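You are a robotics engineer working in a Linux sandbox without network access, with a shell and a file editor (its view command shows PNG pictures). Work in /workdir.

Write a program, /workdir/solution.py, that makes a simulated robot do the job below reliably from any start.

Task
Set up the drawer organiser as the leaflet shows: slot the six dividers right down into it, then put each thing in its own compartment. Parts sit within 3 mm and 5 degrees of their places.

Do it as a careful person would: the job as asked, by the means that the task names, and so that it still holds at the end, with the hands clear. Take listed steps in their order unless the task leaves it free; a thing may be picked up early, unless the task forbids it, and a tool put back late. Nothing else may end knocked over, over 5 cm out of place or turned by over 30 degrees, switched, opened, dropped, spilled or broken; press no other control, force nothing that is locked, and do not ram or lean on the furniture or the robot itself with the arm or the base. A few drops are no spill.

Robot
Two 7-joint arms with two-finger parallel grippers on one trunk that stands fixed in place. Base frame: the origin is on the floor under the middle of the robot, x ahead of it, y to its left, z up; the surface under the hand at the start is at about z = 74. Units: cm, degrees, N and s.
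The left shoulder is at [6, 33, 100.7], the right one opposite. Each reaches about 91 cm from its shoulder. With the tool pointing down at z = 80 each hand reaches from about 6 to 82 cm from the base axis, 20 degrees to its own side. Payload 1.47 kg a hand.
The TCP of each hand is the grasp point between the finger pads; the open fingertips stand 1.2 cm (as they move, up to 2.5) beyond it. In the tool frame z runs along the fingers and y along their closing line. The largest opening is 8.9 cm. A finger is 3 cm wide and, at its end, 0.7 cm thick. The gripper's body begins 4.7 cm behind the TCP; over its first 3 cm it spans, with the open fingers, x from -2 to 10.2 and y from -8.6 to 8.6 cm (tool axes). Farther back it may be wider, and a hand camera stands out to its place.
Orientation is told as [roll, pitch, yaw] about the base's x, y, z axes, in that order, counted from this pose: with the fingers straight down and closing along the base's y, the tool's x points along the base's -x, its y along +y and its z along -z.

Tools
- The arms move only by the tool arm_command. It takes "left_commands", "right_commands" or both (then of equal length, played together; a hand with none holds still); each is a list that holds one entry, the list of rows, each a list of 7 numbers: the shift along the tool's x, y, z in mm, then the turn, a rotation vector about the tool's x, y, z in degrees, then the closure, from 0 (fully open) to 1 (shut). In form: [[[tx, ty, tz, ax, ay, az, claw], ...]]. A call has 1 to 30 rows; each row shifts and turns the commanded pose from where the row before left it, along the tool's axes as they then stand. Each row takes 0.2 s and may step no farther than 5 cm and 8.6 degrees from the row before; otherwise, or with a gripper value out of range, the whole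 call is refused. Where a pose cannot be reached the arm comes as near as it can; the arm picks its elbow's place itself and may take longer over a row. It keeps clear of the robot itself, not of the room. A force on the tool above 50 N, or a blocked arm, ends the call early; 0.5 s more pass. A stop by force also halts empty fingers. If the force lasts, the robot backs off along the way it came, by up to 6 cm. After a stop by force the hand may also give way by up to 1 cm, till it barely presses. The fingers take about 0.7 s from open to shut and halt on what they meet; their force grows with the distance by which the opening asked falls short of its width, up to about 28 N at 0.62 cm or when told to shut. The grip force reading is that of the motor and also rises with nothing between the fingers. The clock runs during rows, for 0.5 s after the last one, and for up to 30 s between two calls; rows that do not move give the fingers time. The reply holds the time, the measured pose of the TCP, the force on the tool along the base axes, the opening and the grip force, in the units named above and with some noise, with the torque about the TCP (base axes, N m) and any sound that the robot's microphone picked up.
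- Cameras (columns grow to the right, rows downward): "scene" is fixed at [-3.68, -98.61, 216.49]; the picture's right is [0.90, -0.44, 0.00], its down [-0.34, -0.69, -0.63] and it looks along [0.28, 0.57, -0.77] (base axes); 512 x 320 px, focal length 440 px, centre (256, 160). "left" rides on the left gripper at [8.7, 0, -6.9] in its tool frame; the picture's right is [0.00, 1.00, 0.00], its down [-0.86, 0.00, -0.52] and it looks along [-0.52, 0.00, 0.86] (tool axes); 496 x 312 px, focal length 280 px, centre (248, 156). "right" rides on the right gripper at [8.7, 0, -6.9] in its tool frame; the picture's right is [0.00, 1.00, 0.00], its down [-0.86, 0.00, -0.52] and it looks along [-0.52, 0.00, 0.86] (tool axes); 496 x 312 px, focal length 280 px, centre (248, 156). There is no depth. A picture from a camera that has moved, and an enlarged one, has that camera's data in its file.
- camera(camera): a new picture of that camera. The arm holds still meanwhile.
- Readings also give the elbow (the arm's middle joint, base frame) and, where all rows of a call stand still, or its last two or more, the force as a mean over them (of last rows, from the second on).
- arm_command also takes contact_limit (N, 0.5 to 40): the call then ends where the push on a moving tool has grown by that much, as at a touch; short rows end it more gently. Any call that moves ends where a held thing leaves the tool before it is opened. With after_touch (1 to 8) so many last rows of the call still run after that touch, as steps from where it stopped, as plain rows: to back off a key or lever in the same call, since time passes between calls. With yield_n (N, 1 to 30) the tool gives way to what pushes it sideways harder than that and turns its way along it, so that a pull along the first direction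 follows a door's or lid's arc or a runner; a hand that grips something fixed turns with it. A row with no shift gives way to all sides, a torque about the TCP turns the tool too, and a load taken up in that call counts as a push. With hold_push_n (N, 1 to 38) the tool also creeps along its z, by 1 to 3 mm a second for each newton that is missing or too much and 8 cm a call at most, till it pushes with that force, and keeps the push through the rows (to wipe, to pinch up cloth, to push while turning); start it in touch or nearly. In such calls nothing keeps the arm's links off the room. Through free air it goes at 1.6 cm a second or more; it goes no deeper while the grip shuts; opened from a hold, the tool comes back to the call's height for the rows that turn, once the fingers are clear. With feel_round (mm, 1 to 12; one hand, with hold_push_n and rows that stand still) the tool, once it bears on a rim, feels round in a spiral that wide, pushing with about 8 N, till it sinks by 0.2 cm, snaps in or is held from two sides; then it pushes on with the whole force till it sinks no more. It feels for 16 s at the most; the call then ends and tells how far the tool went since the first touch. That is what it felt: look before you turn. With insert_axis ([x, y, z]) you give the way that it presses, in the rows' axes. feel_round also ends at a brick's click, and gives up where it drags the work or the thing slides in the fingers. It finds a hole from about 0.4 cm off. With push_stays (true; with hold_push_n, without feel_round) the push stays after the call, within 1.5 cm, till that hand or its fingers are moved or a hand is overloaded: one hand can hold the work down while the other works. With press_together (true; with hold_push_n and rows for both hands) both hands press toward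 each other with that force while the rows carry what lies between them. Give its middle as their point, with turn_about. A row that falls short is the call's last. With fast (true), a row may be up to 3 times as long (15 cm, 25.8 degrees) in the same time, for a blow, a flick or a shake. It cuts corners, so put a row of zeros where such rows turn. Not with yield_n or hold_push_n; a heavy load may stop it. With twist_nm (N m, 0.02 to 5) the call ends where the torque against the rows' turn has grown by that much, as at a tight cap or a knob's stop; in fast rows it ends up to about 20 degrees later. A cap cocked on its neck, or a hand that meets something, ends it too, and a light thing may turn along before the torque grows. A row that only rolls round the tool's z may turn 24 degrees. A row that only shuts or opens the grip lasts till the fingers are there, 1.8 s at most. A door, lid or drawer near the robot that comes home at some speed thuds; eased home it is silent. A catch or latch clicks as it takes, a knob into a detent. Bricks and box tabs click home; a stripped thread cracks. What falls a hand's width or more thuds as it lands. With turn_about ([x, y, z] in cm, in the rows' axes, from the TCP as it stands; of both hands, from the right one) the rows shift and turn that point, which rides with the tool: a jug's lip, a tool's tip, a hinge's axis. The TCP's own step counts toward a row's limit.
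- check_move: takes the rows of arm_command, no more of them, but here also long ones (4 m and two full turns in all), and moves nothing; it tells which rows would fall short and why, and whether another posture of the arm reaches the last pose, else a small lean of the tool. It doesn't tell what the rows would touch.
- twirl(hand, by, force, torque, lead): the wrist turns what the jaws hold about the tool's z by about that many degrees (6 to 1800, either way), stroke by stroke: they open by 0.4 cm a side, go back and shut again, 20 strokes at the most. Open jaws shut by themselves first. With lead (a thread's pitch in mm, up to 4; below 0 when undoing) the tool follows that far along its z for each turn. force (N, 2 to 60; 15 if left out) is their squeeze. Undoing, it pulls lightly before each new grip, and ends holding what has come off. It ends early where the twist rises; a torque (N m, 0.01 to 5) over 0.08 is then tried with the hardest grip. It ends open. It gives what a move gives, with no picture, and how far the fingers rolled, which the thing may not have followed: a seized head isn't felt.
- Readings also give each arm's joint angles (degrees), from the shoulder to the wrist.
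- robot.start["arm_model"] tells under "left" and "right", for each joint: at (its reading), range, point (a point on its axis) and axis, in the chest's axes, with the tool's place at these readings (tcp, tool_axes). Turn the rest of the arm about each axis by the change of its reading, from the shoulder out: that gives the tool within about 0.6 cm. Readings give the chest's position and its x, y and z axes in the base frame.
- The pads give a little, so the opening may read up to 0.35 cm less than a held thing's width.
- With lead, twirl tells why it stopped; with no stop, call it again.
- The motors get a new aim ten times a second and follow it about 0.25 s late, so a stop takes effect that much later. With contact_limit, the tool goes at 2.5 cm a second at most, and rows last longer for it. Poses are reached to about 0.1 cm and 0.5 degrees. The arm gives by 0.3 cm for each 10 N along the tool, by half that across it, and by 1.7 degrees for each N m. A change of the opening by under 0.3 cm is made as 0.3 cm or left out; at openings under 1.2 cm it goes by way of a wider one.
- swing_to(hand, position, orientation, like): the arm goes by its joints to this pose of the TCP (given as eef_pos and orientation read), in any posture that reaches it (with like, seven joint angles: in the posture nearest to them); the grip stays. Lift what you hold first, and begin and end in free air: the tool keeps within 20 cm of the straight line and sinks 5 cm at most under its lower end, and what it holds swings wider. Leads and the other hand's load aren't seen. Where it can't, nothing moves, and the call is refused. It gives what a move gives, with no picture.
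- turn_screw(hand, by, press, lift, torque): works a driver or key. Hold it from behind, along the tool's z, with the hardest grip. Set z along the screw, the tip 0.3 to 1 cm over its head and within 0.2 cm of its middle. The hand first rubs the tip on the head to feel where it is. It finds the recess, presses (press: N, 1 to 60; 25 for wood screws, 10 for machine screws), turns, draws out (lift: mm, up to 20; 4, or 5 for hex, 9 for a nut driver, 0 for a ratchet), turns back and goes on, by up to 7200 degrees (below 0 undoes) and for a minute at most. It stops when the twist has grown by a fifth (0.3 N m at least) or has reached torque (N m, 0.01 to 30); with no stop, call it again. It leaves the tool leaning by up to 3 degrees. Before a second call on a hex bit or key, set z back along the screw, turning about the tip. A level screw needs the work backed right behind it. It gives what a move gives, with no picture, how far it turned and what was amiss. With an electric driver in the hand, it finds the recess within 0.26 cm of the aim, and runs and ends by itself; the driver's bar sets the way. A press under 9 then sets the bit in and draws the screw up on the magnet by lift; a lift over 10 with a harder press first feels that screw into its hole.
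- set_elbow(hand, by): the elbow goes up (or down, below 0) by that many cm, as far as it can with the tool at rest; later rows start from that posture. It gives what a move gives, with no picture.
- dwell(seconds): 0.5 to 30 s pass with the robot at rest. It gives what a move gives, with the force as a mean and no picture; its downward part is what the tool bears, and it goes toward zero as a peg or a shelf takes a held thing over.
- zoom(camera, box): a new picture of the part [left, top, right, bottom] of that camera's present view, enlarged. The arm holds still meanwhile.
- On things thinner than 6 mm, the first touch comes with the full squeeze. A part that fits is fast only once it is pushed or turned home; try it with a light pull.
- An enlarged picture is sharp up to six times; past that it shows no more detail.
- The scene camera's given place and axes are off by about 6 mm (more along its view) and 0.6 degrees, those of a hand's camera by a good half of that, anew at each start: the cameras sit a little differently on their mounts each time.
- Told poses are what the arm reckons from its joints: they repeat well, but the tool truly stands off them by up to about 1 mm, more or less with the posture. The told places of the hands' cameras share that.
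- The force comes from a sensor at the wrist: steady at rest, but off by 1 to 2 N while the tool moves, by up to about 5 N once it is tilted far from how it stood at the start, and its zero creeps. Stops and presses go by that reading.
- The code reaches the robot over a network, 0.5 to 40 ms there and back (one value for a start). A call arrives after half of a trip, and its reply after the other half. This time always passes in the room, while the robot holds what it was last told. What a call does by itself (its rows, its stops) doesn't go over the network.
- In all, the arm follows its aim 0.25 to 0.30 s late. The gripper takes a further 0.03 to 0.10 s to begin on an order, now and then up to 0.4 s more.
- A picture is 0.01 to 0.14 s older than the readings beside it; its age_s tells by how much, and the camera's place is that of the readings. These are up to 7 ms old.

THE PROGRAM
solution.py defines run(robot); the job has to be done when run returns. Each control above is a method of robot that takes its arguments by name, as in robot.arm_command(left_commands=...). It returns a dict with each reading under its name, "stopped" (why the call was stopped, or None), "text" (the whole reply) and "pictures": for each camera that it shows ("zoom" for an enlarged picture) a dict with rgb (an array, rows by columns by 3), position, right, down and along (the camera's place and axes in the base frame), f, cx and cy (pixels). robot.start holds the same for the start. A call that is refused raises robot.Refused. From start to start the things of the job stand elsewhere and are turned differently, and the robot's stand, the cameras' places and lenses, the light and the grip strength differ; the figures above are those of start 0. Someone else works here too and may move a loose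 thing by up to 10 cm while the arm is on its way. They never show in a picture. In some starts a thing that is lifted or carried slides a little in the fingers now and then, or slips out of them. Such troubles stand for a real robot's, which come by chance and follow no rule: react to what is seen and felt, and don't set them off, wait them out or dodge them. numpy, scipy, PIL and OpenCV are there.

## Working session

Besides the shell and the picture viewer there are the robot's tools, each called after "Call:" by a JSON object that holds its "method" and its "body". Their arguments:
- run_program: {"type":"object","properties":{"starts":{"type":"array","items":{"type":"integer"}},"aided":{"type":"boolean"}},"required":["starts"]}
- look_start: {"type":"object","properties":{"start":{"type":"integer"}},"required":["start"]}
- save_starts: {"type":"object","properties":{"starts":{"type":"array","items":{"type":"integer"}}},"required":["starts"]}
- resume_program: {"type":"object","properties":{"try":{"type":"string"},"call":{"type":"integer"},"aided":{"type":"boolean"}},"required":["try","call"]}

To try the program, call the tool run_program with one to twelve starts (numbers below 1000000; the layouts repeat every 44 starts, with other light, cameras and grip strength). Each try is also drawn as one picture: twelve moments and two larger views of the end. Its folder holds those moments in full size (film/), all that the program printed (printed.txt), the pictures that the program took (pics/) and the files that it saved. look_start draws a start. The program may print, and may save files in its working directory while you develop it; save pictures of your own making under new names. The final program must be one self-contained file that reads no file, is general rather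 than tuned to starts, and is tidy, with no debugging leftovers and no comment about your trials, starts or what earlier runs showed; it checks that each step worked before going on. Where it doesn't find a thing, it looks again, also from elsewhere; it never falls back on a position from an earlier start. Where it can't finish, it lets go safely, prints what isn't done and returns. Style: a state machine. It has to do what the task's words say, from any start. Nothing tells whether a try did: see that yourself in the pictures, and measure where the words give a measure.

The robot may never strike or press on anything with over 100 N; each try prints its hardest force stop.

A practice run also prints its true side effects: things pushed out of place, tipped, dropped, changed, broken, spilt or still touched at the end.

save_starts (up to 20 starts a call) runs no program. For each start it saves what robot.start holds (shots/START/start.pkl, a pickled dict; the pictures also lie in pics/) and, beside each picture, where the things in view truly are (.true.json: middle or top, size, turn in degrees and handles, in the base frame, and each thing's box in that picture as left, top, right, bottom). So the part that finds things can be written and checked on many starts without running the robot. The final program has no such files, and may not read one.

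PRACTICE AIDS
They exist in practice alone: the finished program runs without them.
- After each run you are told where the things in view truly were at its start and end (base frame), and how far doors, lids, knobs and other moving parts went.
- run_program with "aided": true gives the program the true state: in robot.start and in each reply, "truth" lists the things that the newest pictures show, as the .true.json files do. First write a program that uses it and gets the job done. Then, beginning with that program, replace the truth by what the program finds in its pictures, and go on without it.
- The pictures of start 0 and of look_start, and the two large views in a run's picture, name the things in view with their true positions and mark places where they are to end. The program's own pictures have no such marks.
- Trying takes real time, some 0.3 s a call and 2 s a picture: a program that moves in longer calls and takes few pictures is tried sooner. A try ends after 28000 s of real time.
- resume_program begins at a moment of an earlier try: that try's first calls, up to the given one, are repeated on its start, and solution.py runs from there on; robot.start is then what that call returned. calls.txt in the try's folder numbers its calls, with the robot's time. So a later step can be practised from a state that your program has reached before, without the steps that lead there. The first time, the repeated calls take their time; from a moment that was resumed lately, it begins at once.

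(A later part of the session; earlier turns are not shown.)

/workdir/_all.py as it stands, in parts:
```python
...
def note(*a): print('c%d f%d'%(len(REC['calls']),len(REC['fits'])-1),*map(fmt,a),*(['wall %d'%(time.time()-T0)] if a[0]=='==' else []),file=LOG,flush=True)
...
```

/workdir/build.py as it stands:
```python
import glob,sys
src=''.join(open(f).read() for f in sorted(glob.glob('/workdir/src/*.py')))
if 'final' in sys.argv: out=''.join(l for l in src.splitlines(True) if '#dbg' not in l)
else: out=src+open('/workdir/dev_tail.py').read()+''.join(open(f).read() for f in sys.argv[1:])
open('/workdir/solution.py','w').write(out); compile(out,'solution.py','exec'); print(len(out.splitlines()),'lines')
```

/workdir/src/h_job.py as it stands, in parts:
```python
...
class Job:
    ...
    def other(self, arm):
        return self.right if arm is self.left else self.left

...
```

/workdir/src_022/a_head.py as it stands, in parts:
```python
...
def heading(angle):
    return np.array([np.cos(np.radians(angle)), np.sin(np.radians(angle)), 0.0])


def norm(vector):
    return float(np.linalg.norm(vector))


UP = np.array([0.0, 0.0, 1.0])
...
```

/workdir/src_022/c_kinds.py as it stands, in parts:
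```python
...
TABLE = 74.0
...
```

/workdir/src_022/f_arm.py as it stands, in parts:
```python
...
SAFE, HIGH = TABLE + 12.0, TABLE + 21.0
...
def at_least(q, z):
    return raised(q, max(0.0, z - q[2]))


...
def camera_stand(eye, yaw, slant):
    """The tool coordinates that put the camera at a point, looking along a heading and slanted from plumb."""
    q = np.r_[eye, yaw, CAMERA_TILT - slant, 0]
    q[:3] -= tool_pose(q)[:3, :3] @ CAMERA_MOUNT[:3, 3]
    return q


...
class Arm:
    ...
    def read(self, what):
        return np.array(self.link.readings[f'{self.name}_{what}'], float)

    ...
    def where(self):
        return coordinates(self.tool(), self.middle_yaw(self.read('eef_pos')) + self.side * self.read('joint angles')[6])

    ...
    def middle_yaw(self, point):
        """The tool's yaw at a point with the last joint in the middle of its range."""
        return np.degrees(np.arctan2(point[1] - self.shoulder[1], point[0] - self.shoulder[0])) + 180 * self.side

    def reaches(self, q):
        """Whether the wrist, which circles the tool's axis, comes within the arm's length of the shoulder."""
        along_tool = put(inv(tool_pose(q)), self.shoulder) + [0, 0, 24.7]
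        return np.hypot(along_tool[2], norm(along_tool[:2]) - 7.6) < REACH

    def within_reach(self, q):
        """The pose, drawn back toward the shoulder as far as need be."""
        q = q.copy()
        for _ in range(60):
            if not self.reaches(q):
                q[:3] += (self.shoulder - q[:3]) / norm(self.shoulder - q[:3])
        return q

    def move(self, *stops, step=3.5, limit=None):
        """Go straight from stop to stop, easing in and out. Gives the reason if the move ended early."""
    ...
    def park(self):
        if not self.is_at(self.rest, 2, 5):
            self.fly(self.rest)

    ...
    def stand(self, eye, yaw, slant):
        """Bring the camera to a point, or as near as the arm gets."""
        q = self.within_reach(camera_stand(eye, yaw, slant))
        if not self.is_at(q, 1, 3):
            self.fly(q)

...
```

Call:
{"method": "run_program", "body": {"starts": [47,55,64,71]}}

```text
start 47: the program ran to its end; ended at 1065 s after 592 calls; force stops 0; side effects: none; picture: runs/022_start47/film.png
truly, at the start (base frame, cm): drawer organiser middle [52.8, 7.8, 75.8], turned -87.0 degrees; long divider middle [59.5, 43.5, 76.0], turned 0.0 degrees; long divider middle [59.5, 40.3, 76.0], turned 0.0 degrees; cross divider middle [59.5, 37.1, 76.0], turned 0.0 degrees; cross divider middle [59.5, 33.9, 76.0], turned 0.0 degrees; cross divider middle [59.5, 30.7, 76.0], turned 0.0 degrees; short divider middle [59.5, 27.5, 76.0], turned 0.0 degrees; memo cube middle [58.7, -26.0, 76.5], turned -81.0 degrees; staple box middle [73.0, -6.7, 76.1], turned -87.0 degrees; paper clip tub middle [49.3, -35.2, 76.4], turned -90.0 degrees; hole punch middle [67.8, -16.2, 76.6], turned 0.0 degrees; address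 stamp middle [59.0, -35.2, 77.3], turned -70.0 degrees; correction fluid bottle middle [73.0, 0.3, 77.7], turned -90.0 degrees; battery carton middle [49.0, -26.0, 77.0], turned -102.0 degrees; paste pot middle [75.8, 14.9, 77.0], turned -146.0 degrees; block rubber middle [68.8, -34.8, 75.4], turned -115.0 degrees
truly, at the end (base frame, cm): drawer organiser middle [52.8, 7.8, 75.8], turned -87.0 degrees; long divider middle [55.3, 8.0, 75.9], turned -87.0 degrees; long divider middle [50.1, 7.7, 75.9], turned -87.0 degrees; cross divider middle [52.5, 11.1, 75.9], turned 3.0 degrees; cross divider middle [52.3, 15.8, 75.9], turned 3.0 degrees; cross divider middle [52.9, 4.6, 75.9], turned 3.0 degrees; short divider middle [56.2, 0.1, 75.9], turned 3.0 degrees; staple box middle [46.4, 13.1, 76.2], turned -87.0 degrees; hole punch middle [47.2, -1.3, 76.7], turned 94.0 degrees; address stamp middle [52.1, 19.1, 77.4], turned -88.0 degrees; correction fluid bottle middle [52.4, 13.4, 77.8], turned -87.0 degrees; battery carton middle [52.8, 7.9, 77.1], turned -87.0 degrees; paste pot middle [53.0, 2.4, 77.1], turned -158.0 degrees; block rubber middle [53.3, -3.3, 75.5], turned -88.0 degrees; washi tape roll middle [58.2, 19.5, 76.0], turned -71.0 degrees; drawing pin box middle [58.4, 13.7, 76.2], turned -88.0 degrees
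All parts are in their places.

start 55: the program ran to its end; ended at 1062 s after 597 calls; force stops 0; side effects: none; picture: runs/022_start55/film.png
truly, at the start (base frame, cm): drawer organiser middle [48.3, -4.3, 75.8], turned 89.0 degrees; long divider middle [53.2, 34.4, 76.0], turned 2.0 degrees; long divider middle [53.3, 31.2, 76.0], turned 2.0 degrees; cross divider middle [53.4, 28.0, 76.0], turned 2.0 degrees; cross divider middle [53.5, 24.8, 76.0], turned 2.0 degrees; cross divider middle [53.6, 21.6, 76.0], turned 2.0 degrees; short divider middle [53.7, 18.4, 76.0], turned 2.0 degrees; memo cube middle [53.7, -36.0, 76.5], turned -81.0 degrees; staple box middle [68.0, -16.7, 76.1], turned -87.0 degrees; paper clip tub middle [44.3, -45.2, 76.4], turned -90.0 degrees; hole punch middle [62.8, -26.2, 76.6], turned 0.0 degrees; address stamp middle [54.0, -45.2, 77.3], turned -70.0 degrees; correction fluid bottle middle [68.0, -9.7, 77.7], turned -90.0 degrees; battery carton middle [44.0, -36.0, 77.0], turned -102.0 degrees; paste pot middle [68.0, 4.3, 77.0], turned -90.0 degrees; block rubber middle [64.0, -46.7, 75.4], turned 108.0 degrees
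truly, at the end (base frame, cm): drawer organiser middle [48.3, -4.4, 75.8], turned 89.0 degrees; long divider middle [45.7, -4.4, 75.9], turned -91.0 degrees; long divider middle [50.9, -4.5, 75.9], turned -91.0 degrees; cross divider middle [48.4, 3.6, 75.9], turned -1.0 degrees; cross divider middle [48.3, -1.2, 75.9], turned -1.0 degrees; cross divider middle [48.2, -7.6, 75.9], turned -1.0 degrees; short divider middle [51.2, -12.5, 75.9], turned -1.0 degrees; memo cube middle [42.5, 6.9, 76.6], turned -92.0 degrees; staple box middle [42.4, 1.3, 76.2], turned -92.0 degrees; paper clip tub middle [42.3, -4.3, 76.5], turned -17.0 degrees; hole punch middle [42.1, -13.2, 76.7], turned 89.0 degrees; address stamp middle [48.5, 6.8, 77.4], turned -92.0 degrees; correction fluid bottle middle [48.4, 1.2, 77.8], turned -90.0 degrees; battery carton middle [48.2, -4.5, 77.1], turned -91.0 degrees; paste pot middle [48.2, -10.0, 77.1], turned -92.0 degrees; block rubber middle [48.1, -15.7, 75.5], turned 89.0 degrees
All parts are in their places.

start 64: the program ran to its end; ended at 1294 s after 697 calls; force stops 0; side effects: none; picture: runs/022_start64/film.png
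truly, at the start (base frame, cm): drawer organiser middle [56.1, 11.5, 75.8], turned -91.0 degrees; long divider middle [61.0, 49.2, 76.0], turned 2.0 degrees; long divider middle [61.1, 46.0, 76.0], turned 2.0 degrees; cross divider middle [61.2, 42.8, 76.0], turned 2.0 degrees; cross divider middle [61.3, 39.6, 76.0], turned 2.0 degrees; cross divider middle [61.4, 36.4, 76.0], turned 2.0 degrees; short divider middle [61.5, 33.2, 76.0], turned 2.0 degrees; memo cube middle [57.3, -22.4, 76.5], turned -93.0 degrees; staple box middle [73.0, -1.7, 76.1], turned -87.0 degrees; paper clip tub middle [49.3, -30.2, 76.4], turned -90.0 degrees; hole punch middle [67.8, -11.2, 76.6], turned 0.0 degrees; address stamp middle [61.4, -31.3, 77.3], turned 55.0 degrees; correction fluid bottle middle [76.0, 5.4, 77.7], turned -99.0 degrees; battery carton middle [49.0, -21.0, 77.0], turned -102.0 degrees; paste pot middle [73.4, 20.1, 77.0], turned 36.0 degrees; block rubber middle [68.2, -31.6, 75.4], turned 100.0 degrees
truly, at the end (base frame, cm): drawer organiser middle [56.2, 11.5, 75.8], turned -91.0 degrees; long divider middle [53.6, 11.6, 75.9], turned -91.0 degrees; long divider middle [58.8, 11.4, 75.9], turned -91.0 degrees; cross divider middle [56.4, 19.5, 75.9], turned -1.0 degrees; cross divider middle [56.3, 14.7, 75.9], turned -1.0 degrees; cross divider middle [56.1, 8.3, 75.9], turned -1.0 degrees; short divider middle [59.1, 3.4, 75.9], turned -1.0 degrees; memo cube middle [50.4, 22.8, 76.6], turned -91.0 degrees; staple box middle [72.2, -1.8, 76.1], turned -93.0 degrees; paper clip tub middle [50.2, 11.6, 76.5], turned -90.0 degrees; hole punch middle [49.9, 2.8, 76.7], turned 89.0 degrees; address stamp middle [56.5, 22.7, 77.4], turned 90.0 degrees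; correction fluid bottle middle [56.2, 17.1, 77.8], turned -99.0 degrees; battery carton middle [56.2, 11.5, 77.1], turned -91.0 degrees; paste pot middle [56.0, 5.9, 77.1], turned 31.0 degrees; block rubber middle [56.0, 0.4, 75.5], turned 89.0 degrees
Survey: the organiser does not show clearly
Place: the right hand was stopped: stopped in row 5 (right hand): the held thing left the tool; the commanded pose is now the measured one
Find: the right hand did not get to its place
Find: the right hand did not get to its place
Find: the right hand did not get to its place
Find: the right hand did not get to its place
Find: the right hand did not get to its place
Not done: staple box

start 71: the program ran to its end; ended at 1080 s after 589 calls; force stops 0; side effects: none; picture: runs/022_start71/film.png
truly, at the start (base frame, cm): drawer organiser middle [49.9, -3.2, 75.8], turned -92.0 degrees; long divider middle [54.5, 33.5, 76.0], turned 0.0 degrees; long divider middle [54.5, 30.3, 76.0], turned 0.0 degrees; cross divider middle [54.5, 27.1, 76.0], turned 0.0 degrees; cross divider middle [54.5, 23.9, 76.0], turned 0.0 degrees; cross divider middle [54.5, 20.7, 76.0], turned 0.0 degrees; short divider middle [54.5, 17.5, 76.0], turned 0.0 degrees; memo cube middle [53.4, -37.0, 76.5], turned -81.0 degrees; staple box middle [68.0, -16.7, 76.1], turned -87.0 degrees; paper clip tub middle [44.0, -46.2, 76.4], turned -90.0 degrees; hole punch middle [62.4, -27.1, 76.6], turned 0.0 degrees; address stamp middle [53.7, -46.2, 77.3], turned -70.0 degrees; correction fluid bottle middle [70.7, -8.8, 77.7], turned 137.0 degrees; battery carton middle [43.7, -37.0, 77.0], turned -102.0 degrees; paste pot middle [68.0, 4.3, 77.0], turned -90.0 degrees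; block rubber middle [63.5, -45.7, 75.4], turned -115.0 degrees
truly, at the end (base frame, cm): drawer organiser middle [50.0, -3.2, 75.8], turned -92.0 degrees; long divider middle [52.5, -3.3, 75.9], turned -92.0 degrees; long divider middle [47.4, -3.2, 75.9], turned -92.0 degrees; cross divider middle [50.2, 4.8, 75.9], turned -1.0 degrees; cross divider middle [50.1, 0.0, 75.9], turned -1.0 degrees; cross divider middle [49.9, -6.4, 75.9], turned -1.0 degrees; short divider middle [52.8, -11.4, 75.9], turned -1.0 degrees; memo cube middle [44.3, 8.1, 76.6], turned -92.0 degrees; staple box middle [44.1, 2.6, 76.2], turned -92.0 degrees; paper clip tub middle [44.0, -3.2, 76.5], turned -77.0 degrees; hole punch middle [43.6, -11.9, 76.7], turned 88.0 degrees; address stamp middle [50.3, 7.9, 77.4], turned -92.0 degrees; correction fluid bottle middle [50.0, 2.3, 77.8], turned 136.0 degrees; battery carton middle [50.0, -3.3, 77.1], turned -91.0 degrees; paste pot middle [49.8, -8.9, 77.1], turned -92.0 degrees; block rubber middle [49.6, -14.4, 75.5], turned -90.0 degrees
Place: the right hand was stopped: stopped in row 12 (right hand): the held thing left the tool; the commanded pose is now the measured one
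All parts are in their places.
```

```bash
cd /workdir/runs/022_start64 && ls | head; cat printed.txt; wc -l calls.txt; head -5 calls.txt | cut -c1-300; grep -n "left the tool" calls.txt | cut -c1-200; ls pics | wc -l
```

```text
calls.txt
film
film.png
pics
printed.txt
solution.py
Survey: the organiser does not show clearly
Place: the right hand was stopped: stopped in row 5 (right hand): the held thing left the tool; the commanded pose is now the measured one
Find: the right hand did not get to its place
Find: the right hand did not get to its place
Find: the right hand did not get to its place
Find: the right hand did not get to its place
Find: the right hand did not get to its place
Not done: staple box
697 calls.txt
1 3.8 s arm_command
2 7.5 s arm_command
3 10.8 s swing_to
4 10.8 s camera
5 15.8 s swing_to
298
```

View /workdir/runs/022_start64/film.png

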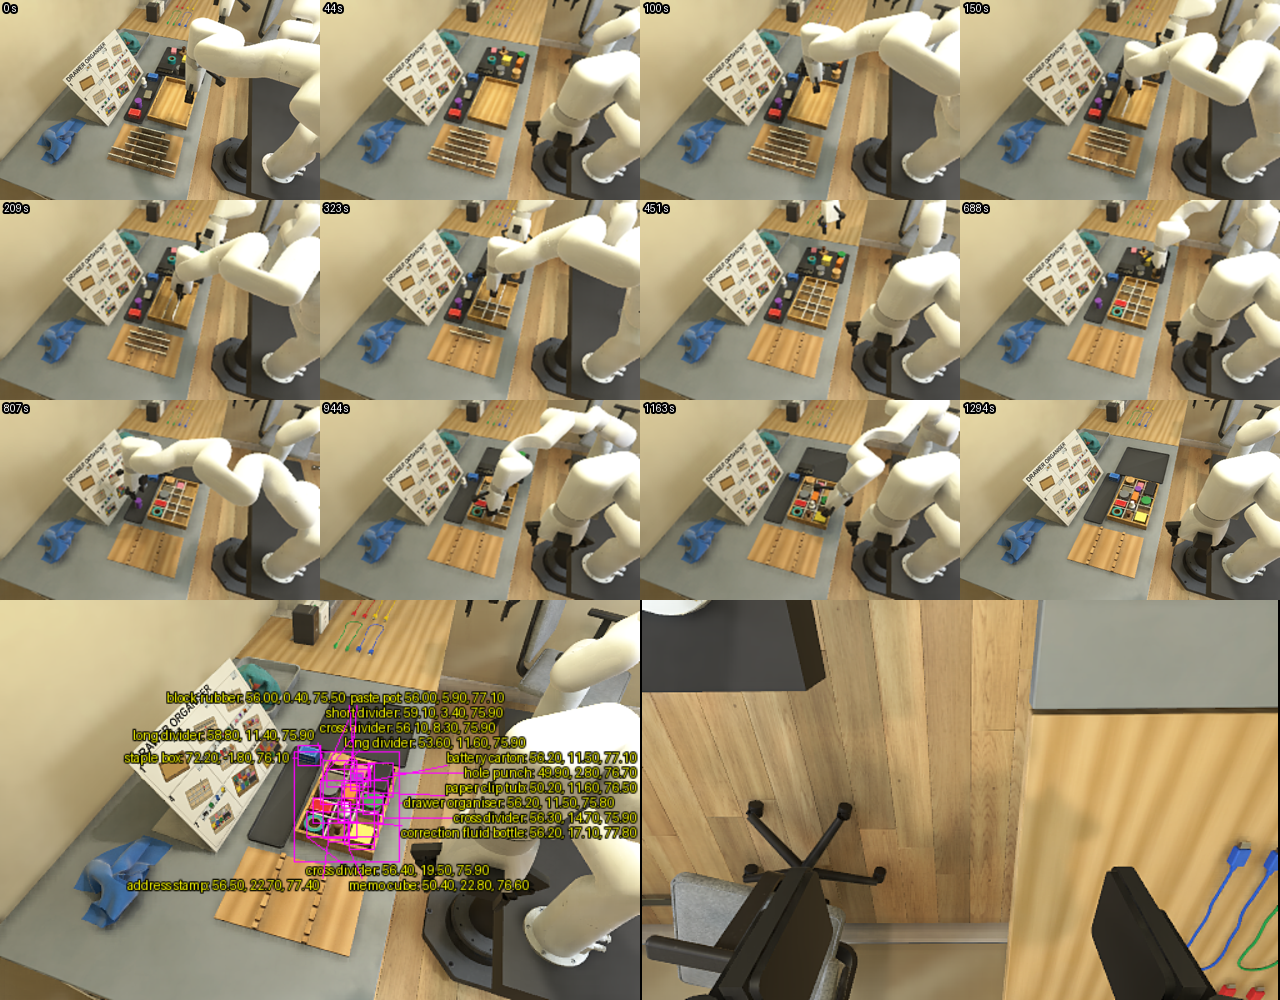

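```bash
cd /workdir/runs/022_start64 && sed -n '555,697p' calls.txt | awk '{printf "%s:%s:%s  ", $1,$2,$4} END {print ""}'; ls pics | tail -70 | tr '\n' ' '; cat pics/$(ls pics | grep json | tail -1); sed -n '1,60p' calls.txt | awk '{printf "%s:%s:%s  ", $1,$2,$4} END {print ""}'
```

```text
555:1016.4:arm_command  556:1019.8:swing_to  557:1023.6:swing_to  558:1024.7:arm_command  559:1024.7:camera  560:1026.0:arm_command  561:1029.7:swing_to  562:1031.5:arm_command  563:1036.9:swing_to  564:1038.0:arm_command  565:1038.0:camera  566:1039.8:arm_command  567:1040.7:arm_command  568:1042.1:arm_command  569:1047.0:swing_to  570:1050.8:swing_to  571:1052.0:arm_command  572:1052.0:camera  573:1053.2:arm_command  574:1057.0:swing_to  575:1062.3:swing_to  576:1063.5:arm_command  577:1063.5:camera  578:1065.1:arm_command  579:1066.3:arm_command  580:1067.6:arm_command  581:1072.6:swing_to  582:1076.4:swing_to  583:1077.5:arm_command  584:1077.5:camera  585:1080.0:arm_command  586:1083.7:swing_to  587:1085.1:arm_command  588:1087.9:swing_to  589:1089.8:arm_command  590:1089.8:camera  591:1092.6:arm_command  592:1092.6:camera  593:1095.5:arm_command  594:1096.8:arm_command  595:1098.8:arm_command  596:1104.5:arm_command  597:1104.5:camera  598:1107.1:arm_command  599:1110.4:arm_command  600:1110.4:camera  601:1112.3:arm_command  602:1113.5:arm_command  603:1114.6:arm_command  604:1116.0:arm_command  605:1118.1:arm_command  606:1119.7:arm_command  607:1121.6:arm_command  608:1121.7:camera  609:1123.5:arm_command  610:1125.5:arm_command  611:1126.9:swing_to  612:1128.9:arm_command  613:1128.9:camera  614:1131.6:arm_command  615:1131.6:camera  616:1134.5:arm_command  617:1136.1:arm_command  618:1138.0:arm_command  619:1144.2:arm_command  620:1144.2:camera  621:1146.8:arm_command  622:1147.9:arm_command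  623:1149.0:arm_command  624:1152.4:arm_command  625:1152.4:camera  626:1154.5:arm_command  627:1155.8:arm_command  628:1157.8:arm_command  629:1159.1:arm_command  630:1161.1:arm_command  631:1161.1:camera  632:1162.9:arm_command  633:1164.9:arm_command  634:1166.8:swing_to  635:1168.7:arm_command  636:1168.7:camera  637:1171.3:arm_command  638:1171.3:camera  639:1174.2:arm_command  640:1175.8:arm_command  641:1177.7:arm_command  642:1182.5:arm_command  643:1182.5:camera  644:1185.3:arm_command  645:1188.6:arm_command  646:1188.7:camera  647:1190.7:arm_command  648:1191.8:arm_command  649:1193.8:arm_command  650:1195.4:arm_command  651:1197.3:arm_command  652:1197.3:camera  653:1199.5:arm_command  654:1204.0:swing_to  655:1205.2:arm_command  656:1205.2:camera  657:1206.8:arm_command  658:1207.7:arm_command  659:1209.0:arm_command  660:1214.0:swing_to  661:1217.8:swing_to  662:1219.0:arm_command  663:1219.0:camera  664:1220.2:arm_command  665:1224.0:swing_to  666:1229.3:swing_to  667:1230.5:arm_command  668:1230.5:camera  669:1232.2:arm_command  670:1233.1:arm_command  671:1234.4:arm_command  672:1239.5:swing_to  673:1243.2:swing_to  674:1244.4:arm_command  675:1244.4:camera  676:1245.6:arm_command  677:1249.4:swing_to  678:1254.8:swing_to  679:1255.9:arm_command  680:1255.9:camera  681:1257.5:arm_command  682:1258.4:arm_command  683:1259.8:arm_command  684:1264.8:swing_to  685:1268.6:swing_to  686:1269.7:arm_command  687:1269.8:camera  688:1271.0:arm_command  689:1274.7:swing_to  690:1278.9:swing_to  691:1280.0:arm_command  692:1280.1:camera  693:1282.2:arm_command  694:1282.2:camera  695:1286.0:arm_command  696:1286.0:camera  697:1294.4:swing_to  
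582_left.json 582_left.png 587_left.json 587_left.png 590_left.json 590_left.png 596_left.json 596_left.png 603_right.json 603_right.png 605_right.json 605_right.png 614_left.json 614_left.png 620_right.json 620_right.png 628_left.json 628_left.png 633_right.json 633_right.png 640_left.json 640_left.png 646_right.json 646_right.png 648_right.json 648_right.png 654_right.json 654_right.png 657_right.json 657_right.png 665_right.json 665_right.png 670_right.json 670_right.png 672_right.json 672_right.png 677_right.json 677_right.png 682_right.json 682_right.png 688_right.json 688_right.png 694_right.json 694_right.png 696_right.json 696_right.png 701_right.json 701_right.png 704_right.json 704_right.png 710_right.json 710_right.png 714_right.json 714_right.png 721_left.json 721_left.png 727_right.json 727_right.png 734_left.json 734_left.png 739_right.json 739_right.png 746_left.json 746_left.png 751_right.json 751_right.png 753_right.json 753_right.png 755_right.json 755_right.png {"position": [51.05, 2.66, 104.25], "right": [-1.0, -0.0033, -0.0049], "down": [-0.0041, 0.985, 0.1727], "along": [0.0042, 0.1727, -0.985], "f": 279.9, "cx": 248.0, "cy": 156.0, "age_s": 0.043}1:3.8:arm_command  2:7.5:arm_command  3:10.8:swing_to  4:10.8:camera  5:15.8:swing_to  6:19.5:swing_to  7:20.6:arm_command  8:20.6:camera  9:24.6:arm_command  10:24.6:camera  11:31.0:arm_command  12:31.0:camera  13:33.2:arm_command  14:33.2:camera  15:36.5:arm_command  16:36.5:camera  17:39.0:arm_command  18:44.1:arm_command  19:47.9:swing_to  20:47.9:camera  21:52.9:swing_to  22:57.1:swing_to  23:58.2:arm_command  24:58.2:camera  25:62.2:arm_command  26:62.2:camera  27:68.4:arm_command  28:68.4:camera  29:70.6:arm_command  30:70.6:camera  31:74.0:arm_command  32:74.0:camera  33:76.7:arm_command  34:79.3:swing_to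  35:83.0:swing_to  36:84.2:arm_command  37:84.2:camera  38:88.2:arm_command  39:88.2:camera  40:94.6:arm_command  41:94.6:camera  42:96.7:arm_command  43:96.7:camera  44:100.1:arm_command  45:100.1:camera  46:102.9:arm_command  47:105.0:swing_to  48:105.0:camera  49:109.5:arm_command  50:109.5:camera  51:115.9:arm_command  52:115.9:zoom  53:121.5:swing_to  54:123.3:arm_command  55:127.0:arm_command  56:127.0:camera  57:130.2:arm_command  58:130.2:camera  59:133.2:arm_command  60:134.5:arm_command  
```

```bash
cd /workdir && cat dev_tail.py; cat cfg_thing.py; cat tail_drop.py; cat score.py
```

```text
import sys, pickle, traceback, time, warnings
T0=time.time(); MAXCALLS=1100; MAXWALL=2700
LOG=sys.stdout
REC=dict(views=[],fits=[],calls=[]); TRUTH=[]; DEPTH=[0]
def fmt(a):
    if isinstance(a,np.ndarray) and a.shape==(4,4):
        with warnings.catch_warnings():
            warnings.simplefilter('ignore'); e=Rotation.from_matrix(a[:3,:3]).as_euler('xyz',degrees=True)
        return '<%.2f %.2f %.2f|%.1f %.1f %.2f>'%(*a[:3,3],*e)
    if isinstance(a,np.ndarray) and a.ndim==0: return '%.2f'%a
    if isinstance(a,(np.ndarray,list,tuple)): return '['+' '.join(fmt(b) for b in a)+']'
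    if isinstance(a,(float,np.floating)): return '%.2f'%a
    if isinstance(a,Fit): return 'fit(%s s%.2f n%d)'%(fmt(a.frame),a.support,a.points)
    return str(a)
def note(*a): print('c%d f%d'%(len(REC['calls']),len(REC['fits'])-1),*map(fmt,a),*(['wall %d'%(time.time()-T0)] if a[0]=='==' else []),file=LOG,flush=True)
def truth(kind,frame):
    c=put(frame,(0,0,kind.size[2]/2)); ts=[t for t in TRUTH if t['name']==kind.name]
    if not ts: return ''
    t=min(ts,key=lambda t:norm(c-t['centre'])); y=t['yaw']+(90 if t['size'][1]>t['size'][0] else 0)
    return 'TRUE-%s yaw %.0f tilt %s'%(fmt(np.array(t['centre'])-c),wrap(y-yaw_of(frame),min(kind.period,180)) if kind.period else 0,t['tilt'])
class Recorder:
    def __init__(s,robot): s.r=robot; s.start=robot.start; s.Refused=robot.Refused
    def __getattr__(s,name):
        def call(**k):
            if len(REC['calls'])>MAXCALLS or time.time()-T0>MAXWALL: raise SystemError('dev limit')
            r=getattr(s.r,name)(**k)
            REC['calls'].append((name,k,{a:b for a,b in r.items() if a not in('pictures','arm_model')}))
            if r.get('pictures') and 'truth' in r: TRUTH[:]=r['truth']
            return r
        return call
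_run=run
def run(robot):
    global LOG,fit,search
    LOG=open('log.txt','w'); f0,s0=fit,search
    names={id(v):n for n,v in globals().items() if isinstance(v,Kind)}
    sol={id(v.solids):n+'.solids' for n,v in globals().items() if isinstance(v,Kind)}; sol.update({id(WALLS):'WALLS',id(FINGER):'FINGER',id(BODY):'BODY'})
    pb=lambda bs:[(sol[id(s)],f) for s,f in bs if id(s) in sol]
    def pv(v):
        if not hasattr(v,'no'):
            v.no=len(REC['views']); REC['views'].append(dict(png=cv2.imencode('.png',np.round(v.rgb*255).astype(np.uint8))[1],f=v.focal,centre=v.centre,tool=v.tool,opening=v.opening,call=len(REC['calls']),truth=list(TRUTH)))
        return v.no,v.camera,pb(v.covers)
    def rfit(views,kind,frame,spans,others=(),pivot=None):
        r=f0(views,kind,frame,spans,others,pivot)
        if id(kind) in names and not DEPTH[0]: REC['fits'].append(('fit',[pv(v) for v in views],names[id(kind)],frame,spans,pb(others),pivot,r.frame,r.support))
        return r
    def rsearch(views,kind,area,level,yaws,others=(),count=30):
        DEPTH[0]+=1
        try: r=s0(views,kind,area,level,yaws,others,count)
        finally: DEPTH[0]-=1
        REC['fits'].append(('search',[pv(v) for v in views],names.get(id(kind)),area,(level,yaws),pb(others),None,r[0][1].frame,r[0][1].support))
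        return r
    fit,search=rfit,rsearch
    try: DEV_RUN(Recorder(robot))
    except Exception: note('CRASH',traceback.format_exc()); print('CRASH')
    finally: pickle.dump(REC,open('rec.pkl','wb'))
DEV_RUN=_run
def show_plan(p,part):
    while p:
        note('plan',p.arm.name,'BAY'*(p.goal is not None and p.goal is not part.goal),p.cost,'w',p.hold.width,p.opening,'hold',p.hold.tool@FINGERS_DOWN,'pick',p.pick,*(['offer',p.offer] if p.offer is not None else []),*(['place',p.place] if p.place is not None else [])); p=p.then
DROP=dict(kinds='thing',p=.35,rows=(10,15),max=4)

# forced drops (practice only)
MAXCALLS=2200; MAXWALL=3600
_carry=Job.carry
def carry(self,target):
    part,arm=self.part,self.arm
    if not hasattr(self,'drng'):
        self.drng=np.random.default_rng(int(abs(self.box[0,3])*1e6)%2**31); self.ndrop=0
    if not hasattr(part,'dropped') and self.plan.then is None:
        part.dropped=False
        if (part.kind in DIVIDERS)==(DROP['kinds']=='div') and self.drng.random()<DROP['p'] and self.ndrop<DROP['max']:
            part.dropped=True; self.ndrop+=1; k=int(self.drng.integers(*DROP['rows'])); call=arm.link.call
            def dropping(control,**a):
                del arm.link.call
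                key=f'{arm.name}_commands'; rows=a[key][0]; kk=min(k,len(rows)-4)
                rows=[r[:6]+[r[6] if i<kk-1 else max(0,r[6]-1.7/OPEN)] for i,r in enumerate(rows[:kk+2])]+[[0]*6+[max(0,arm.claw-1.7/OPEN)]]
                call(control,**{key:[rows]}); r=dict(call(control,**{key:[[[0]*6+[arm.claw]]*4]})); r['stopped']=f'forced drop in row {kk}'
                note('DROPPED',part.kind.name,'row',k)
                return r
            arm.link.call=dropping
    return _carry(self,target)
Job.carry=carry
if DROP['kinds']=='div':
    _find=Job.find
    def find(self):
        if self.part.kind not in DIVIDERS: raise SystemError('enough')
        return _find(self)
    Job.find=find
from lib import *
import os,re
for d in sorted(glob.glob(f'/workdir/runs/{sys.argv[1]}_start*'),key=lambda s:int(s.split('start')[1])):
    R=pickle.load(open(d+'/rec.pkl','rb')); last={}
    for v in R['views']:
        names={t['name'] for t in v['truth']}
        for n in names: last[n]=[t for t in v['truth'] if t['name']==n]
    o=last['drawer organiser'][0]; log=open(d+'/log.txt').read()
    # organiser yaw from the cross dividers and things is too coarse: use the reported one refined by least squares
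    P,Q,N=[],[],[]
    box0=pose((*o['centre'][:2],74),wrap(o['yaw']+90,180)-90)
    for k,u,v,turn in LEAFLET:
        if k is PUNCH: v=-6
        if k.name not in last: continue
        t=min(last[k.name],key=lambda t:norm(put(box0,(u,v,0))[:2]-t['centre'][:2]))
        P.append((u,v,0)); Q.append(t['centre']); N.append((k,t,turn))
    P,Q=np.array(P),np.array(Q)
    dy=min(np.arange(-.55,.56,.05),key=lambda a:np.minimum(np.linalg.norm((put(box0@pose(yaw=a),P)-Q)[:,:2],axis=1),.3).sum()); box=box0@pose(yaw=dy)
    E=np.linalg.norm((put(box,P)-Q)[:,:2],axis=1); out=[]
    for e,(k,t,turn) in zip(E,N):
        y=wrap(t['yaw']+(90 if t['size'][1]>t['size'][0] else 0)-yaw_of(box)-turn,min(k.period,180)) if k.period else 0
        z=t['centre'][2]-74.5-k.size[2]/2
        if e>.17 or abs(y)>2.4 or abs(z)>.11 or t['tilt']>1: out.append('%s %.1fmm %.0fdeg z%.1f t%d'%(k.name,10*e,y,z,t['tilt']))
    print(os.path.basename(d),'wall',re.findall(r'wall (\d+)',log)[-1],'mean %.1f max %.1f'%(10*E.mean(),10*E.max()),'nudges',log.count('== NUDGE'),'blocked',log.count('BLOCKED'),'troubles',log.count('TROUBLE'),out)
```

```bash
cd /workdir && cat > tail_round.py <<'EOF'

def DEV_RUN(robot):
    job=Job(robot)
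    for arm in job.arms: arm.move(at_least(arm.where(), HIGH), arm.rest)
    pts=POINTS
    for p in pts:
        p=np.r_[p,TABLE+2.5]
        arm=min(job.arms,key=lambda arm:norm(arm.shoulder-p)); job.other(arm).park()
        for yaw in arm.middle_yaw(p) - 10 * arm.side + np.arange(-140, 141, 70):
            stands = [(p + 28 * (np.cos(np.radians(slant)) * UP - np.sin(np.radians(slant)) * heading(yaw)), yaw, slant + 3) for slant in (38, 26, 14, 2, -10)]
            s=next((stand for stand in stands if arm.reaches(camera_stand(*stand))), stands[-1])
            q=arm.within_reach(camera_stand(*s))
            try: arm.stand(*s); r='ok'
            except Trouble as t: r='FAIL '+str(t)
            note('stand',p,arm.name,s[2],q,r,arm.where()-q,arm.read('joint angles'))
POINTS=[(72.2,-1.8),(73,-1.7),(76,5),(73,20),(68,-31),(49,-30),(45,0),(60,40),(78,-10)]
EOF
python build.py tail_round.py
```

```text
1847 lines
```

Call:
{"method": "run_program", "body": {"starts": [64], "aided": true}}

```text
start 64: the program ran to its end; ended at 211 s after 81 calls; force stops 0; side effects: none; picture: runs/023_start64/film.png
truly, at the start (base frame, cm): drawer organiser middle [56.1, 11.5, 75.8], turned -91.0 degrees; long divider middle [61.0, 49.2, 76.0], turned 2.0 degrees; long divider middle [61.1, 46.0, 76.0], turned 2.0 degrees; cross divider middle [61.2, 42.8, 76.0], turned 2.0 degrees; cross divider middle [61.3, 39.6, 76.0], turned 2.0 degrees; cross divider middle [61.4, 36.4, 76.0], turned 2.0 degrees; short divider middle [61.5, 33.2, 76.0], turned 2.0 degrees; memo cube middle [57.3, -22.4, 76.5], turned -93.0 degrees; staple box middle [73.0, -1.7, 76.1], turned -87.0 degrees; paper clip tub middle [49.3, -30.2, 76.4], turned -90.0 degrees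; hole punch middle [67.8, -11.2, 76.6], turned 0.0 degrees; address stamp middle [61.4, -31.3, 77.3], turned 55.0 degrees; correction fluid bottle middle [76.0, 5.4, 77.7], turned -99.0 degrees; battery carton middle [49.0, -21.0, 77.0], turned -102.0 degrees; paste pot middle [73.4, 20.1, 77.0], turned 36.0 degrees; block rubber middle [68.2, -31.6, 75.4], turned 100.0 degrees
truly, at the end (base frame, cm): drawer organiser middle [56.1, 11.5, 75.8], turned -91.0 degrees; long divider middle [61.0, 49.2, 76.0], turned 2.0 degrees; long divider middle [61.1, 46.0, 76.0], turned 2.0 degrees; cross divider middle [61.2, 42.8, 76.0], turned 2.0 degrees; cross divider middle [61.3, 39.6, 76.0], turned 2.0 degrees; cross divider middle [61.4, 36.4, 76.0], turned 2.0 degrees; short divider middle [61.5, 33.2, 76.0], turned 2.0 degrees; memo cube middle [57.3, -22.4, 76.5], turned -93.0 degrees; staple box middle [73.0, -1.7, 76.1], turned -87.0 degrees; paper clip tub middle [49.3, -30.2, 76.4], turned -90.0 degrees; hole punch middle [67.8, -11.2, 76.6], turned 0.0 degrees; address stamp middle [61.4, -31.3, 77.3], turned 55.0 degrees; correction fluid bottle middle [76.0, 5.4, 77.7], turned -99.0 degrees; battery carton middle [49.0, -21.0, 77.0], turned -102.0 degrees; paste pot middle [73.4, 20.1, 77.0], turned 36.0 degrees; block rubber middle [68.2, -31.6, 75.4], turned 100.0 degrees
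```

```bash
cd /workdir && grep stand runs/023_start64/log.txt | sed 's/\.00//g' | cut -c1-220
```

```text
c4 f-1 stand [72.20 -1.80 76.50] right 41 [70.29 -9.06 93.22 -284.77 -9.86 0] ok [-0.02 0.01 -0.12 -0.03 -0.14 0.40] [14.30 42.90 5.70 63 5.10 69.20 121.50]
c5 f-1 stand [72.20 -1.80 76.50] right 5 [69.11 0.34 94.44 -214.77 26.14 0] ok [-0 0.05 0.04 -0.03 0.16 0.10] [42.80 46 -13.90 60.40 -16 65.50 74.20]
c6 f-1 stand [72.20 -1.80 76.50] right 17 [72.24 -1.77 94.83 -144.77 14.14 0] ok [0.04 -0 -0 -0.23 0.06 -0.10] [18.90 46.80 10.50 56.70 -5.80 63.10 -7.90]
c7 f-1 stand [72.20 -1.80 76.50] right -7 [70.39 -10.27 93.68 -74.77 38.14 0] ok [0.09 -0.02 -0.01 0.17 -0.24 0.10] [-10.30 56.40 38.10 53.10 7.10 78.50 -93.30]
c9 f-1 stand [72.20 -1.80 76.50] right 41 [64.72 -1.18 93.22 -4.77 -9.86 0] FAIL the right hand did not get to its place [3.51 -6.17 0.25 -46.33 32.06 0.70] [9.10 67 29.80 22 -5.80 99.90 -106.40]
c11 f-1 stand [73 -1.70 76.50] right 41 [71.06 -8.95 93.22 -284.96 -9.86 0] ok [-0 -0.05 0.03 0.16 0.26 0.10] [26 45.90 -15.20 58.50 20.10 72.70 115.10]
c13 f-1 stand [73 -1.70 76.50] right 5 [69.92 0.45 94.44 -214.96 26.14 0] FAIL the right hand did not get to its place [0.37 -6.24 -0.95 -45.74 -23.24 -0.30] [25.70 61.10 -6.50 28.80 2.80 90.70 103.30]
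c14 f-1 stand [73 -1.70 76.50] right 17 [73.04 -1.67 94.83 -144.96 14.14 0] ok [-0.01 -0.11 0.02 -0.04 0.26 -0.10] [19.50 48.90 9.40 52.90 -5 64.40 -8.60]
c15 f-1 stand [73 -1.70 76.50] right -7 [70.23 -10.50 93.78 -74.96 38.14 0] ok [-0.03 0.02 0.02 -0.14 -0.24 -0.20] [-10.70 55.10 37.20 54.80 8.40 78 -93.60]
c17 f-1 stand [73 -1.70 76.50] right 41 [65.52 -1.05 93.22 -4.96 -9.86 0] FAIL the right hand did not get to its place [3.10 -6.85 0.32 -50.94 34.76 0.10] [6.90 66.60 30.80 23.60 -3.80 98.80 -102.80]
c21 f-1 stand [76 5 76.50] left 41 [68.57 3.93 93.22 8.20 -9.86 0] ok [-0.02 0.02 0.08 -0.40 0.06 -0.10] [18.70 40.90 12.50 67.30 -15.20 65.10 -138.90]
c23 f-1 stand [76 5 76.50] left -7 [71.78 13.91 93.86 78.20 38.14 0] FAIL the left hand did not get to its place [-2.53 -5.94 -0.47 -43.30 -29.84 -0.20] [16.60 63.10 10.80 24.90 -2.60 96.80 -123.40]
c24 f-1 stand [76 5 76.50] left 5 [72.81 6.98 94.44 148.20 26.14 0] ok [0.04 -0.03 -0.04 -0.10 0.06 -0.20] [26.30 33.20 -7.80 84.60 14.80 37.40 -20.80]
c25 f-1 stand [76 5 76.50] left -7 [70.18 0.42 93.27 218.20 38.14 0] ok [-0.09 -0.02 -0.01 -0.30 -0.04 -0.40] [62.30 54.30 -45.60 65.40 -1.10 58.20 74]
c28 f-1 stand [76 5 76.50] left 41 [73.66 12.13 93.22 288.20 -9.86 0] ok [0.02 0.02 0.07 0.30 -0.34 0] [11.50 49.70 6 51.30 4.10 73.50 122.70]
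c32 f-1 stand [73 20 76.50] left 41 [65.91 17.55 93.22 19.02 -9.86 0] FAIL the left hand did not get to its place [5.63 -4.18 -0.19 210.88 0.06 0.20] [11.30 66.40 12 19.70 -2 98.10 66.20]
c34 f-1 stand [73 20 76.50] left 17 [73 19.95 94.83 89.02 14.14 0] ok [-0.01 -0.01 -0.03 0.38 0.16 -0.10] [-7.90 48.40 27.90 55.10 -6.60 77.30 -78.30]
c35 f-1 stand [73 20 76.50] left 17 [73.05 19.98 94.83 159.02 14.14 0] ok [-0.03 -0 -0.02 -0.42 -0.04 0.10] [1.30 33.40 12.20 78.90 -5 54.40 -8.20]
c36 f-1 stand [73 20 76.50] left 17 [73.03 20.04 94.83 229.02 14.14 0] ok [0.01 0.02 -0.05 -0.02 -0.04 -0.10] [18.90 40.20 -6.60 65.60 -9 68.30 66.10]
c37 f-1 stand [73 20 76.50] left 41 [69.36 26.56 93.22 299.02 -9.86 0] ok [-0.04 -0.03 0.08 0.48 -0.04 -0.10] [12.30 30.70 -12.20 82.90 16.50 62.80 114.50]
c41 f-1 stand [68 -31 76.50] right 41 [63.36 -36.90 93.22 -308.15 -9.86 0] ok [0.02 0.05 0.03 0.15 0.16 -0.30] [-6.50 17.90 -0.10 101.40 9.90 55.80 116.30]
c42 f-1 stand [68 -31 76.50] right 29 [70.04 -34.28 94.42 -238.15 2.14 0] ok [-0.02 0 0.01 -0.45 -0.24 0] [-5.60 34.90 7.30 72.60 -6.10 71.80 60.80]
c43 f-1 stand [68 -31 76.50] right 29 [71.78 -30.21 94.42 -168.15 2.14 0] ok [0.01 -0.05 0.05 0.35 -0.24 0.10] [-9.50 39.70 19.10 66.60 -12.40 73.70 -3.70]
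c44 f-1 stand [68 -31 76.50] right 41 [69.06 -23.57 93.22 -98.15 -9.86 0] ok [-0 0.04 0.01 0.05 0.16 0.20] [-4.70 41.30 26.90 67.10 -26.70 80.20 -59.30]
c45 f-1 stand [68 -31 76.50] right 41 [61.38 -27.46 93.22 -28.15 -9.86 0] ok [-0.01 0.02 0.03 -0.15 -0.24 0] [-33.70 17.30 45.40 108.80 -23.40 52.90 -128.90]
c48 f-1 stand [49 -30 76.50] right 41 [44.59 -36.07 93.22 -306.01 -9.86 0] ok [0.01 0.10 -0.04 0.21 0.06 -0.10] [-32.80 -18.10 23.10 141.10 20 53 103.60]
c49 f-1 stand [49 -30 76.50] right 41 [53.20 -36.22 93.22 -236.01 -9.86 0] ok [0 -0.09 0.01 -0.29 -0.14 -0.10] [-28.10 8 21.70 112.90 5.20 66.10 47.50]
c50 f-1 stand [49 -30 76.50] right 41 [56.28 -28.19 93.22 -166.01 -9.86 0] ok [0.03 0.02 0.01 -0.09 -0.04 -0.20] [-20.30 18.30 30 100.50 -10 73.80 -1]
c51 f-1 stand [49 -30 76.50] right 41 [49.79 -22.54 93.22 -96.01 -9.86 0] ok [-0.03 -0.02 0.01 0.11 -0.24 0] [-20.50 1.70 38.50 120.90 -11.60 62.40 -60.30]
c52 f-1 stand [49 -30 76.50] right 41 [42.26 -26.71 93.22 -26.01 -9.86 0] ok [-0.04 0.02 0.07 -0.19 -0.04 0.10] [-10.20 -25.10 22.10 147.80 4.50 47.70 -145.90]
c56 f-1 stand [45 0 76.50] left 41 [37.61 1.33 93.22 -10.23 -9.86 0] ok [0.03 0.07 -0.02 0.33 0.36 -0.20] [64.50 -7.40 -17 132.90 -10.80 46.90 -135.50]
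c57 f-1 stand [45 0 76.50] left 41 [41.22 -6.48 93.22 59.77 -9.86 0] ok [0.03 -0.01 0.01 -0.17 0.06 -0.10] [64.50 16 -14 102.80 -5.90 65.10 -66.90]
c58 f-1 stand [45 0 76.50] left 41 [49.80 -5.77 93.22 129.77 -9.86 0] ok [-0.09 0.05 0.07 0.13 -0.14 -0.40] [59.30 34.70 -24.50 76 11.20 81.80 -15.10]
c59 f-1 stand [45 0 76.50] left 41 [52.06 2.54 93.22 199.77 -9.86 0] ok [0.07 -0.02 -0.09 0.03 -0.04 0.20] [61.50 27.30 -38.90 91.80 24.70 75.10 36.40]
c60 f-1 stand [45 0 76.50] left 41 [45.03 7.50 93.22 269.77 -9.86 0] ok [-0.02 0.02 0.03 0.13 -0.14 -0.10] [77.20 -2.80 -47 126.60 8.50 50.60 114.90]
c63 f-1 stand [60 40 76.50] left 41 [54.04 35.44 93.22 37.38 -9.86 0] ok [0 -0.02 -0.03 -0.08 0.16 0.40] [26.40 -0.80 -27 126 -8.80 47.50 -137.70]
c64 f-1 stand [60 40 76.50] left 41 [62.24 32.84 93.22 107.38 -9.86 0] ok [-0 0.07 0.08 -0.08 0.06 0] [26.70 24.20 -27.90 93.70 1.90 67.70 -72.90]
c65 f-1 stand [60 40 76.50] left 41 [67.50 39.66 93.22 177.38 -9.86 0] ok [-0.09 0 -0.06 0.22 0.16 -0.20] [14 45.80 -35.20 61.60 21.50 88.50 -19]
c66 f-1 stand [60 40 76.50] left 41 [62.89 46.93 93.22 247.38 -9.86 0] ok [0.03 -0.01 0.08 0.12 0.06 0] [16.70 38.10 -48.10 80.40 34.10 82.20 33.30]
c69 f-1 stand [60 40 76.50] left 41 [54.48 45.08 93.22 317.38 -9.86 0] ok [-0.10 0.01 -0.03 -0.08 -0.04 0.10] [-4.90 4.20 -12.60 119.60 12.10 51.90 112.80]
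c73 f-1 stand [78 -10 76.50] right 41 [75.15 -16.94 93.22 -292.29 -9.86 0] ok [-0.07 -0.02 -0 -0.01 -0.04 -0.10] [8 50.20 5.10 50.30 4.40 74 122.40]
c75 f-1 stand [78 -10 76.50] right -7 [72.52 -5.02 93.27 -222.29 38.14 0] FAIL the right hand did not get to its place [1.87 -10.06 -0.08 -58.51 -40.44 -0.20] [13.40 65.10 2.90 22 -0.70 91.70 115.40]
c77 f-1 stand [78 -10 76.50] right 5 [74.67 -11.75 94.44 -152.29 26.14 0] FAIL the right hand did not get to its place [-0.56 -3.24 -1.23 -119.11 -26.54 -0.60] [14.20 66.20 3 19.90 -2.60 93.30 106.60]
c78 f-1 stand [78 -10 76.50] right -7 [73.16 -18.59 93.86 -82.29 38.14 0] ok [0 0.05 0.01 0.19 -0.04 0.30] [-19.80 59.20 45.20 51.50 0.60 78.80 -90.40]
c81 f-1 stand [78 -10 76.50] right 41 [70.67 -8.40 93.22 -12.29 -9.86 0] ok [0 -0.05 0.01 -0.11 0.06 0] [14.10 41.60 13.60 66.30 -16.20 65.60 -138.10]
```

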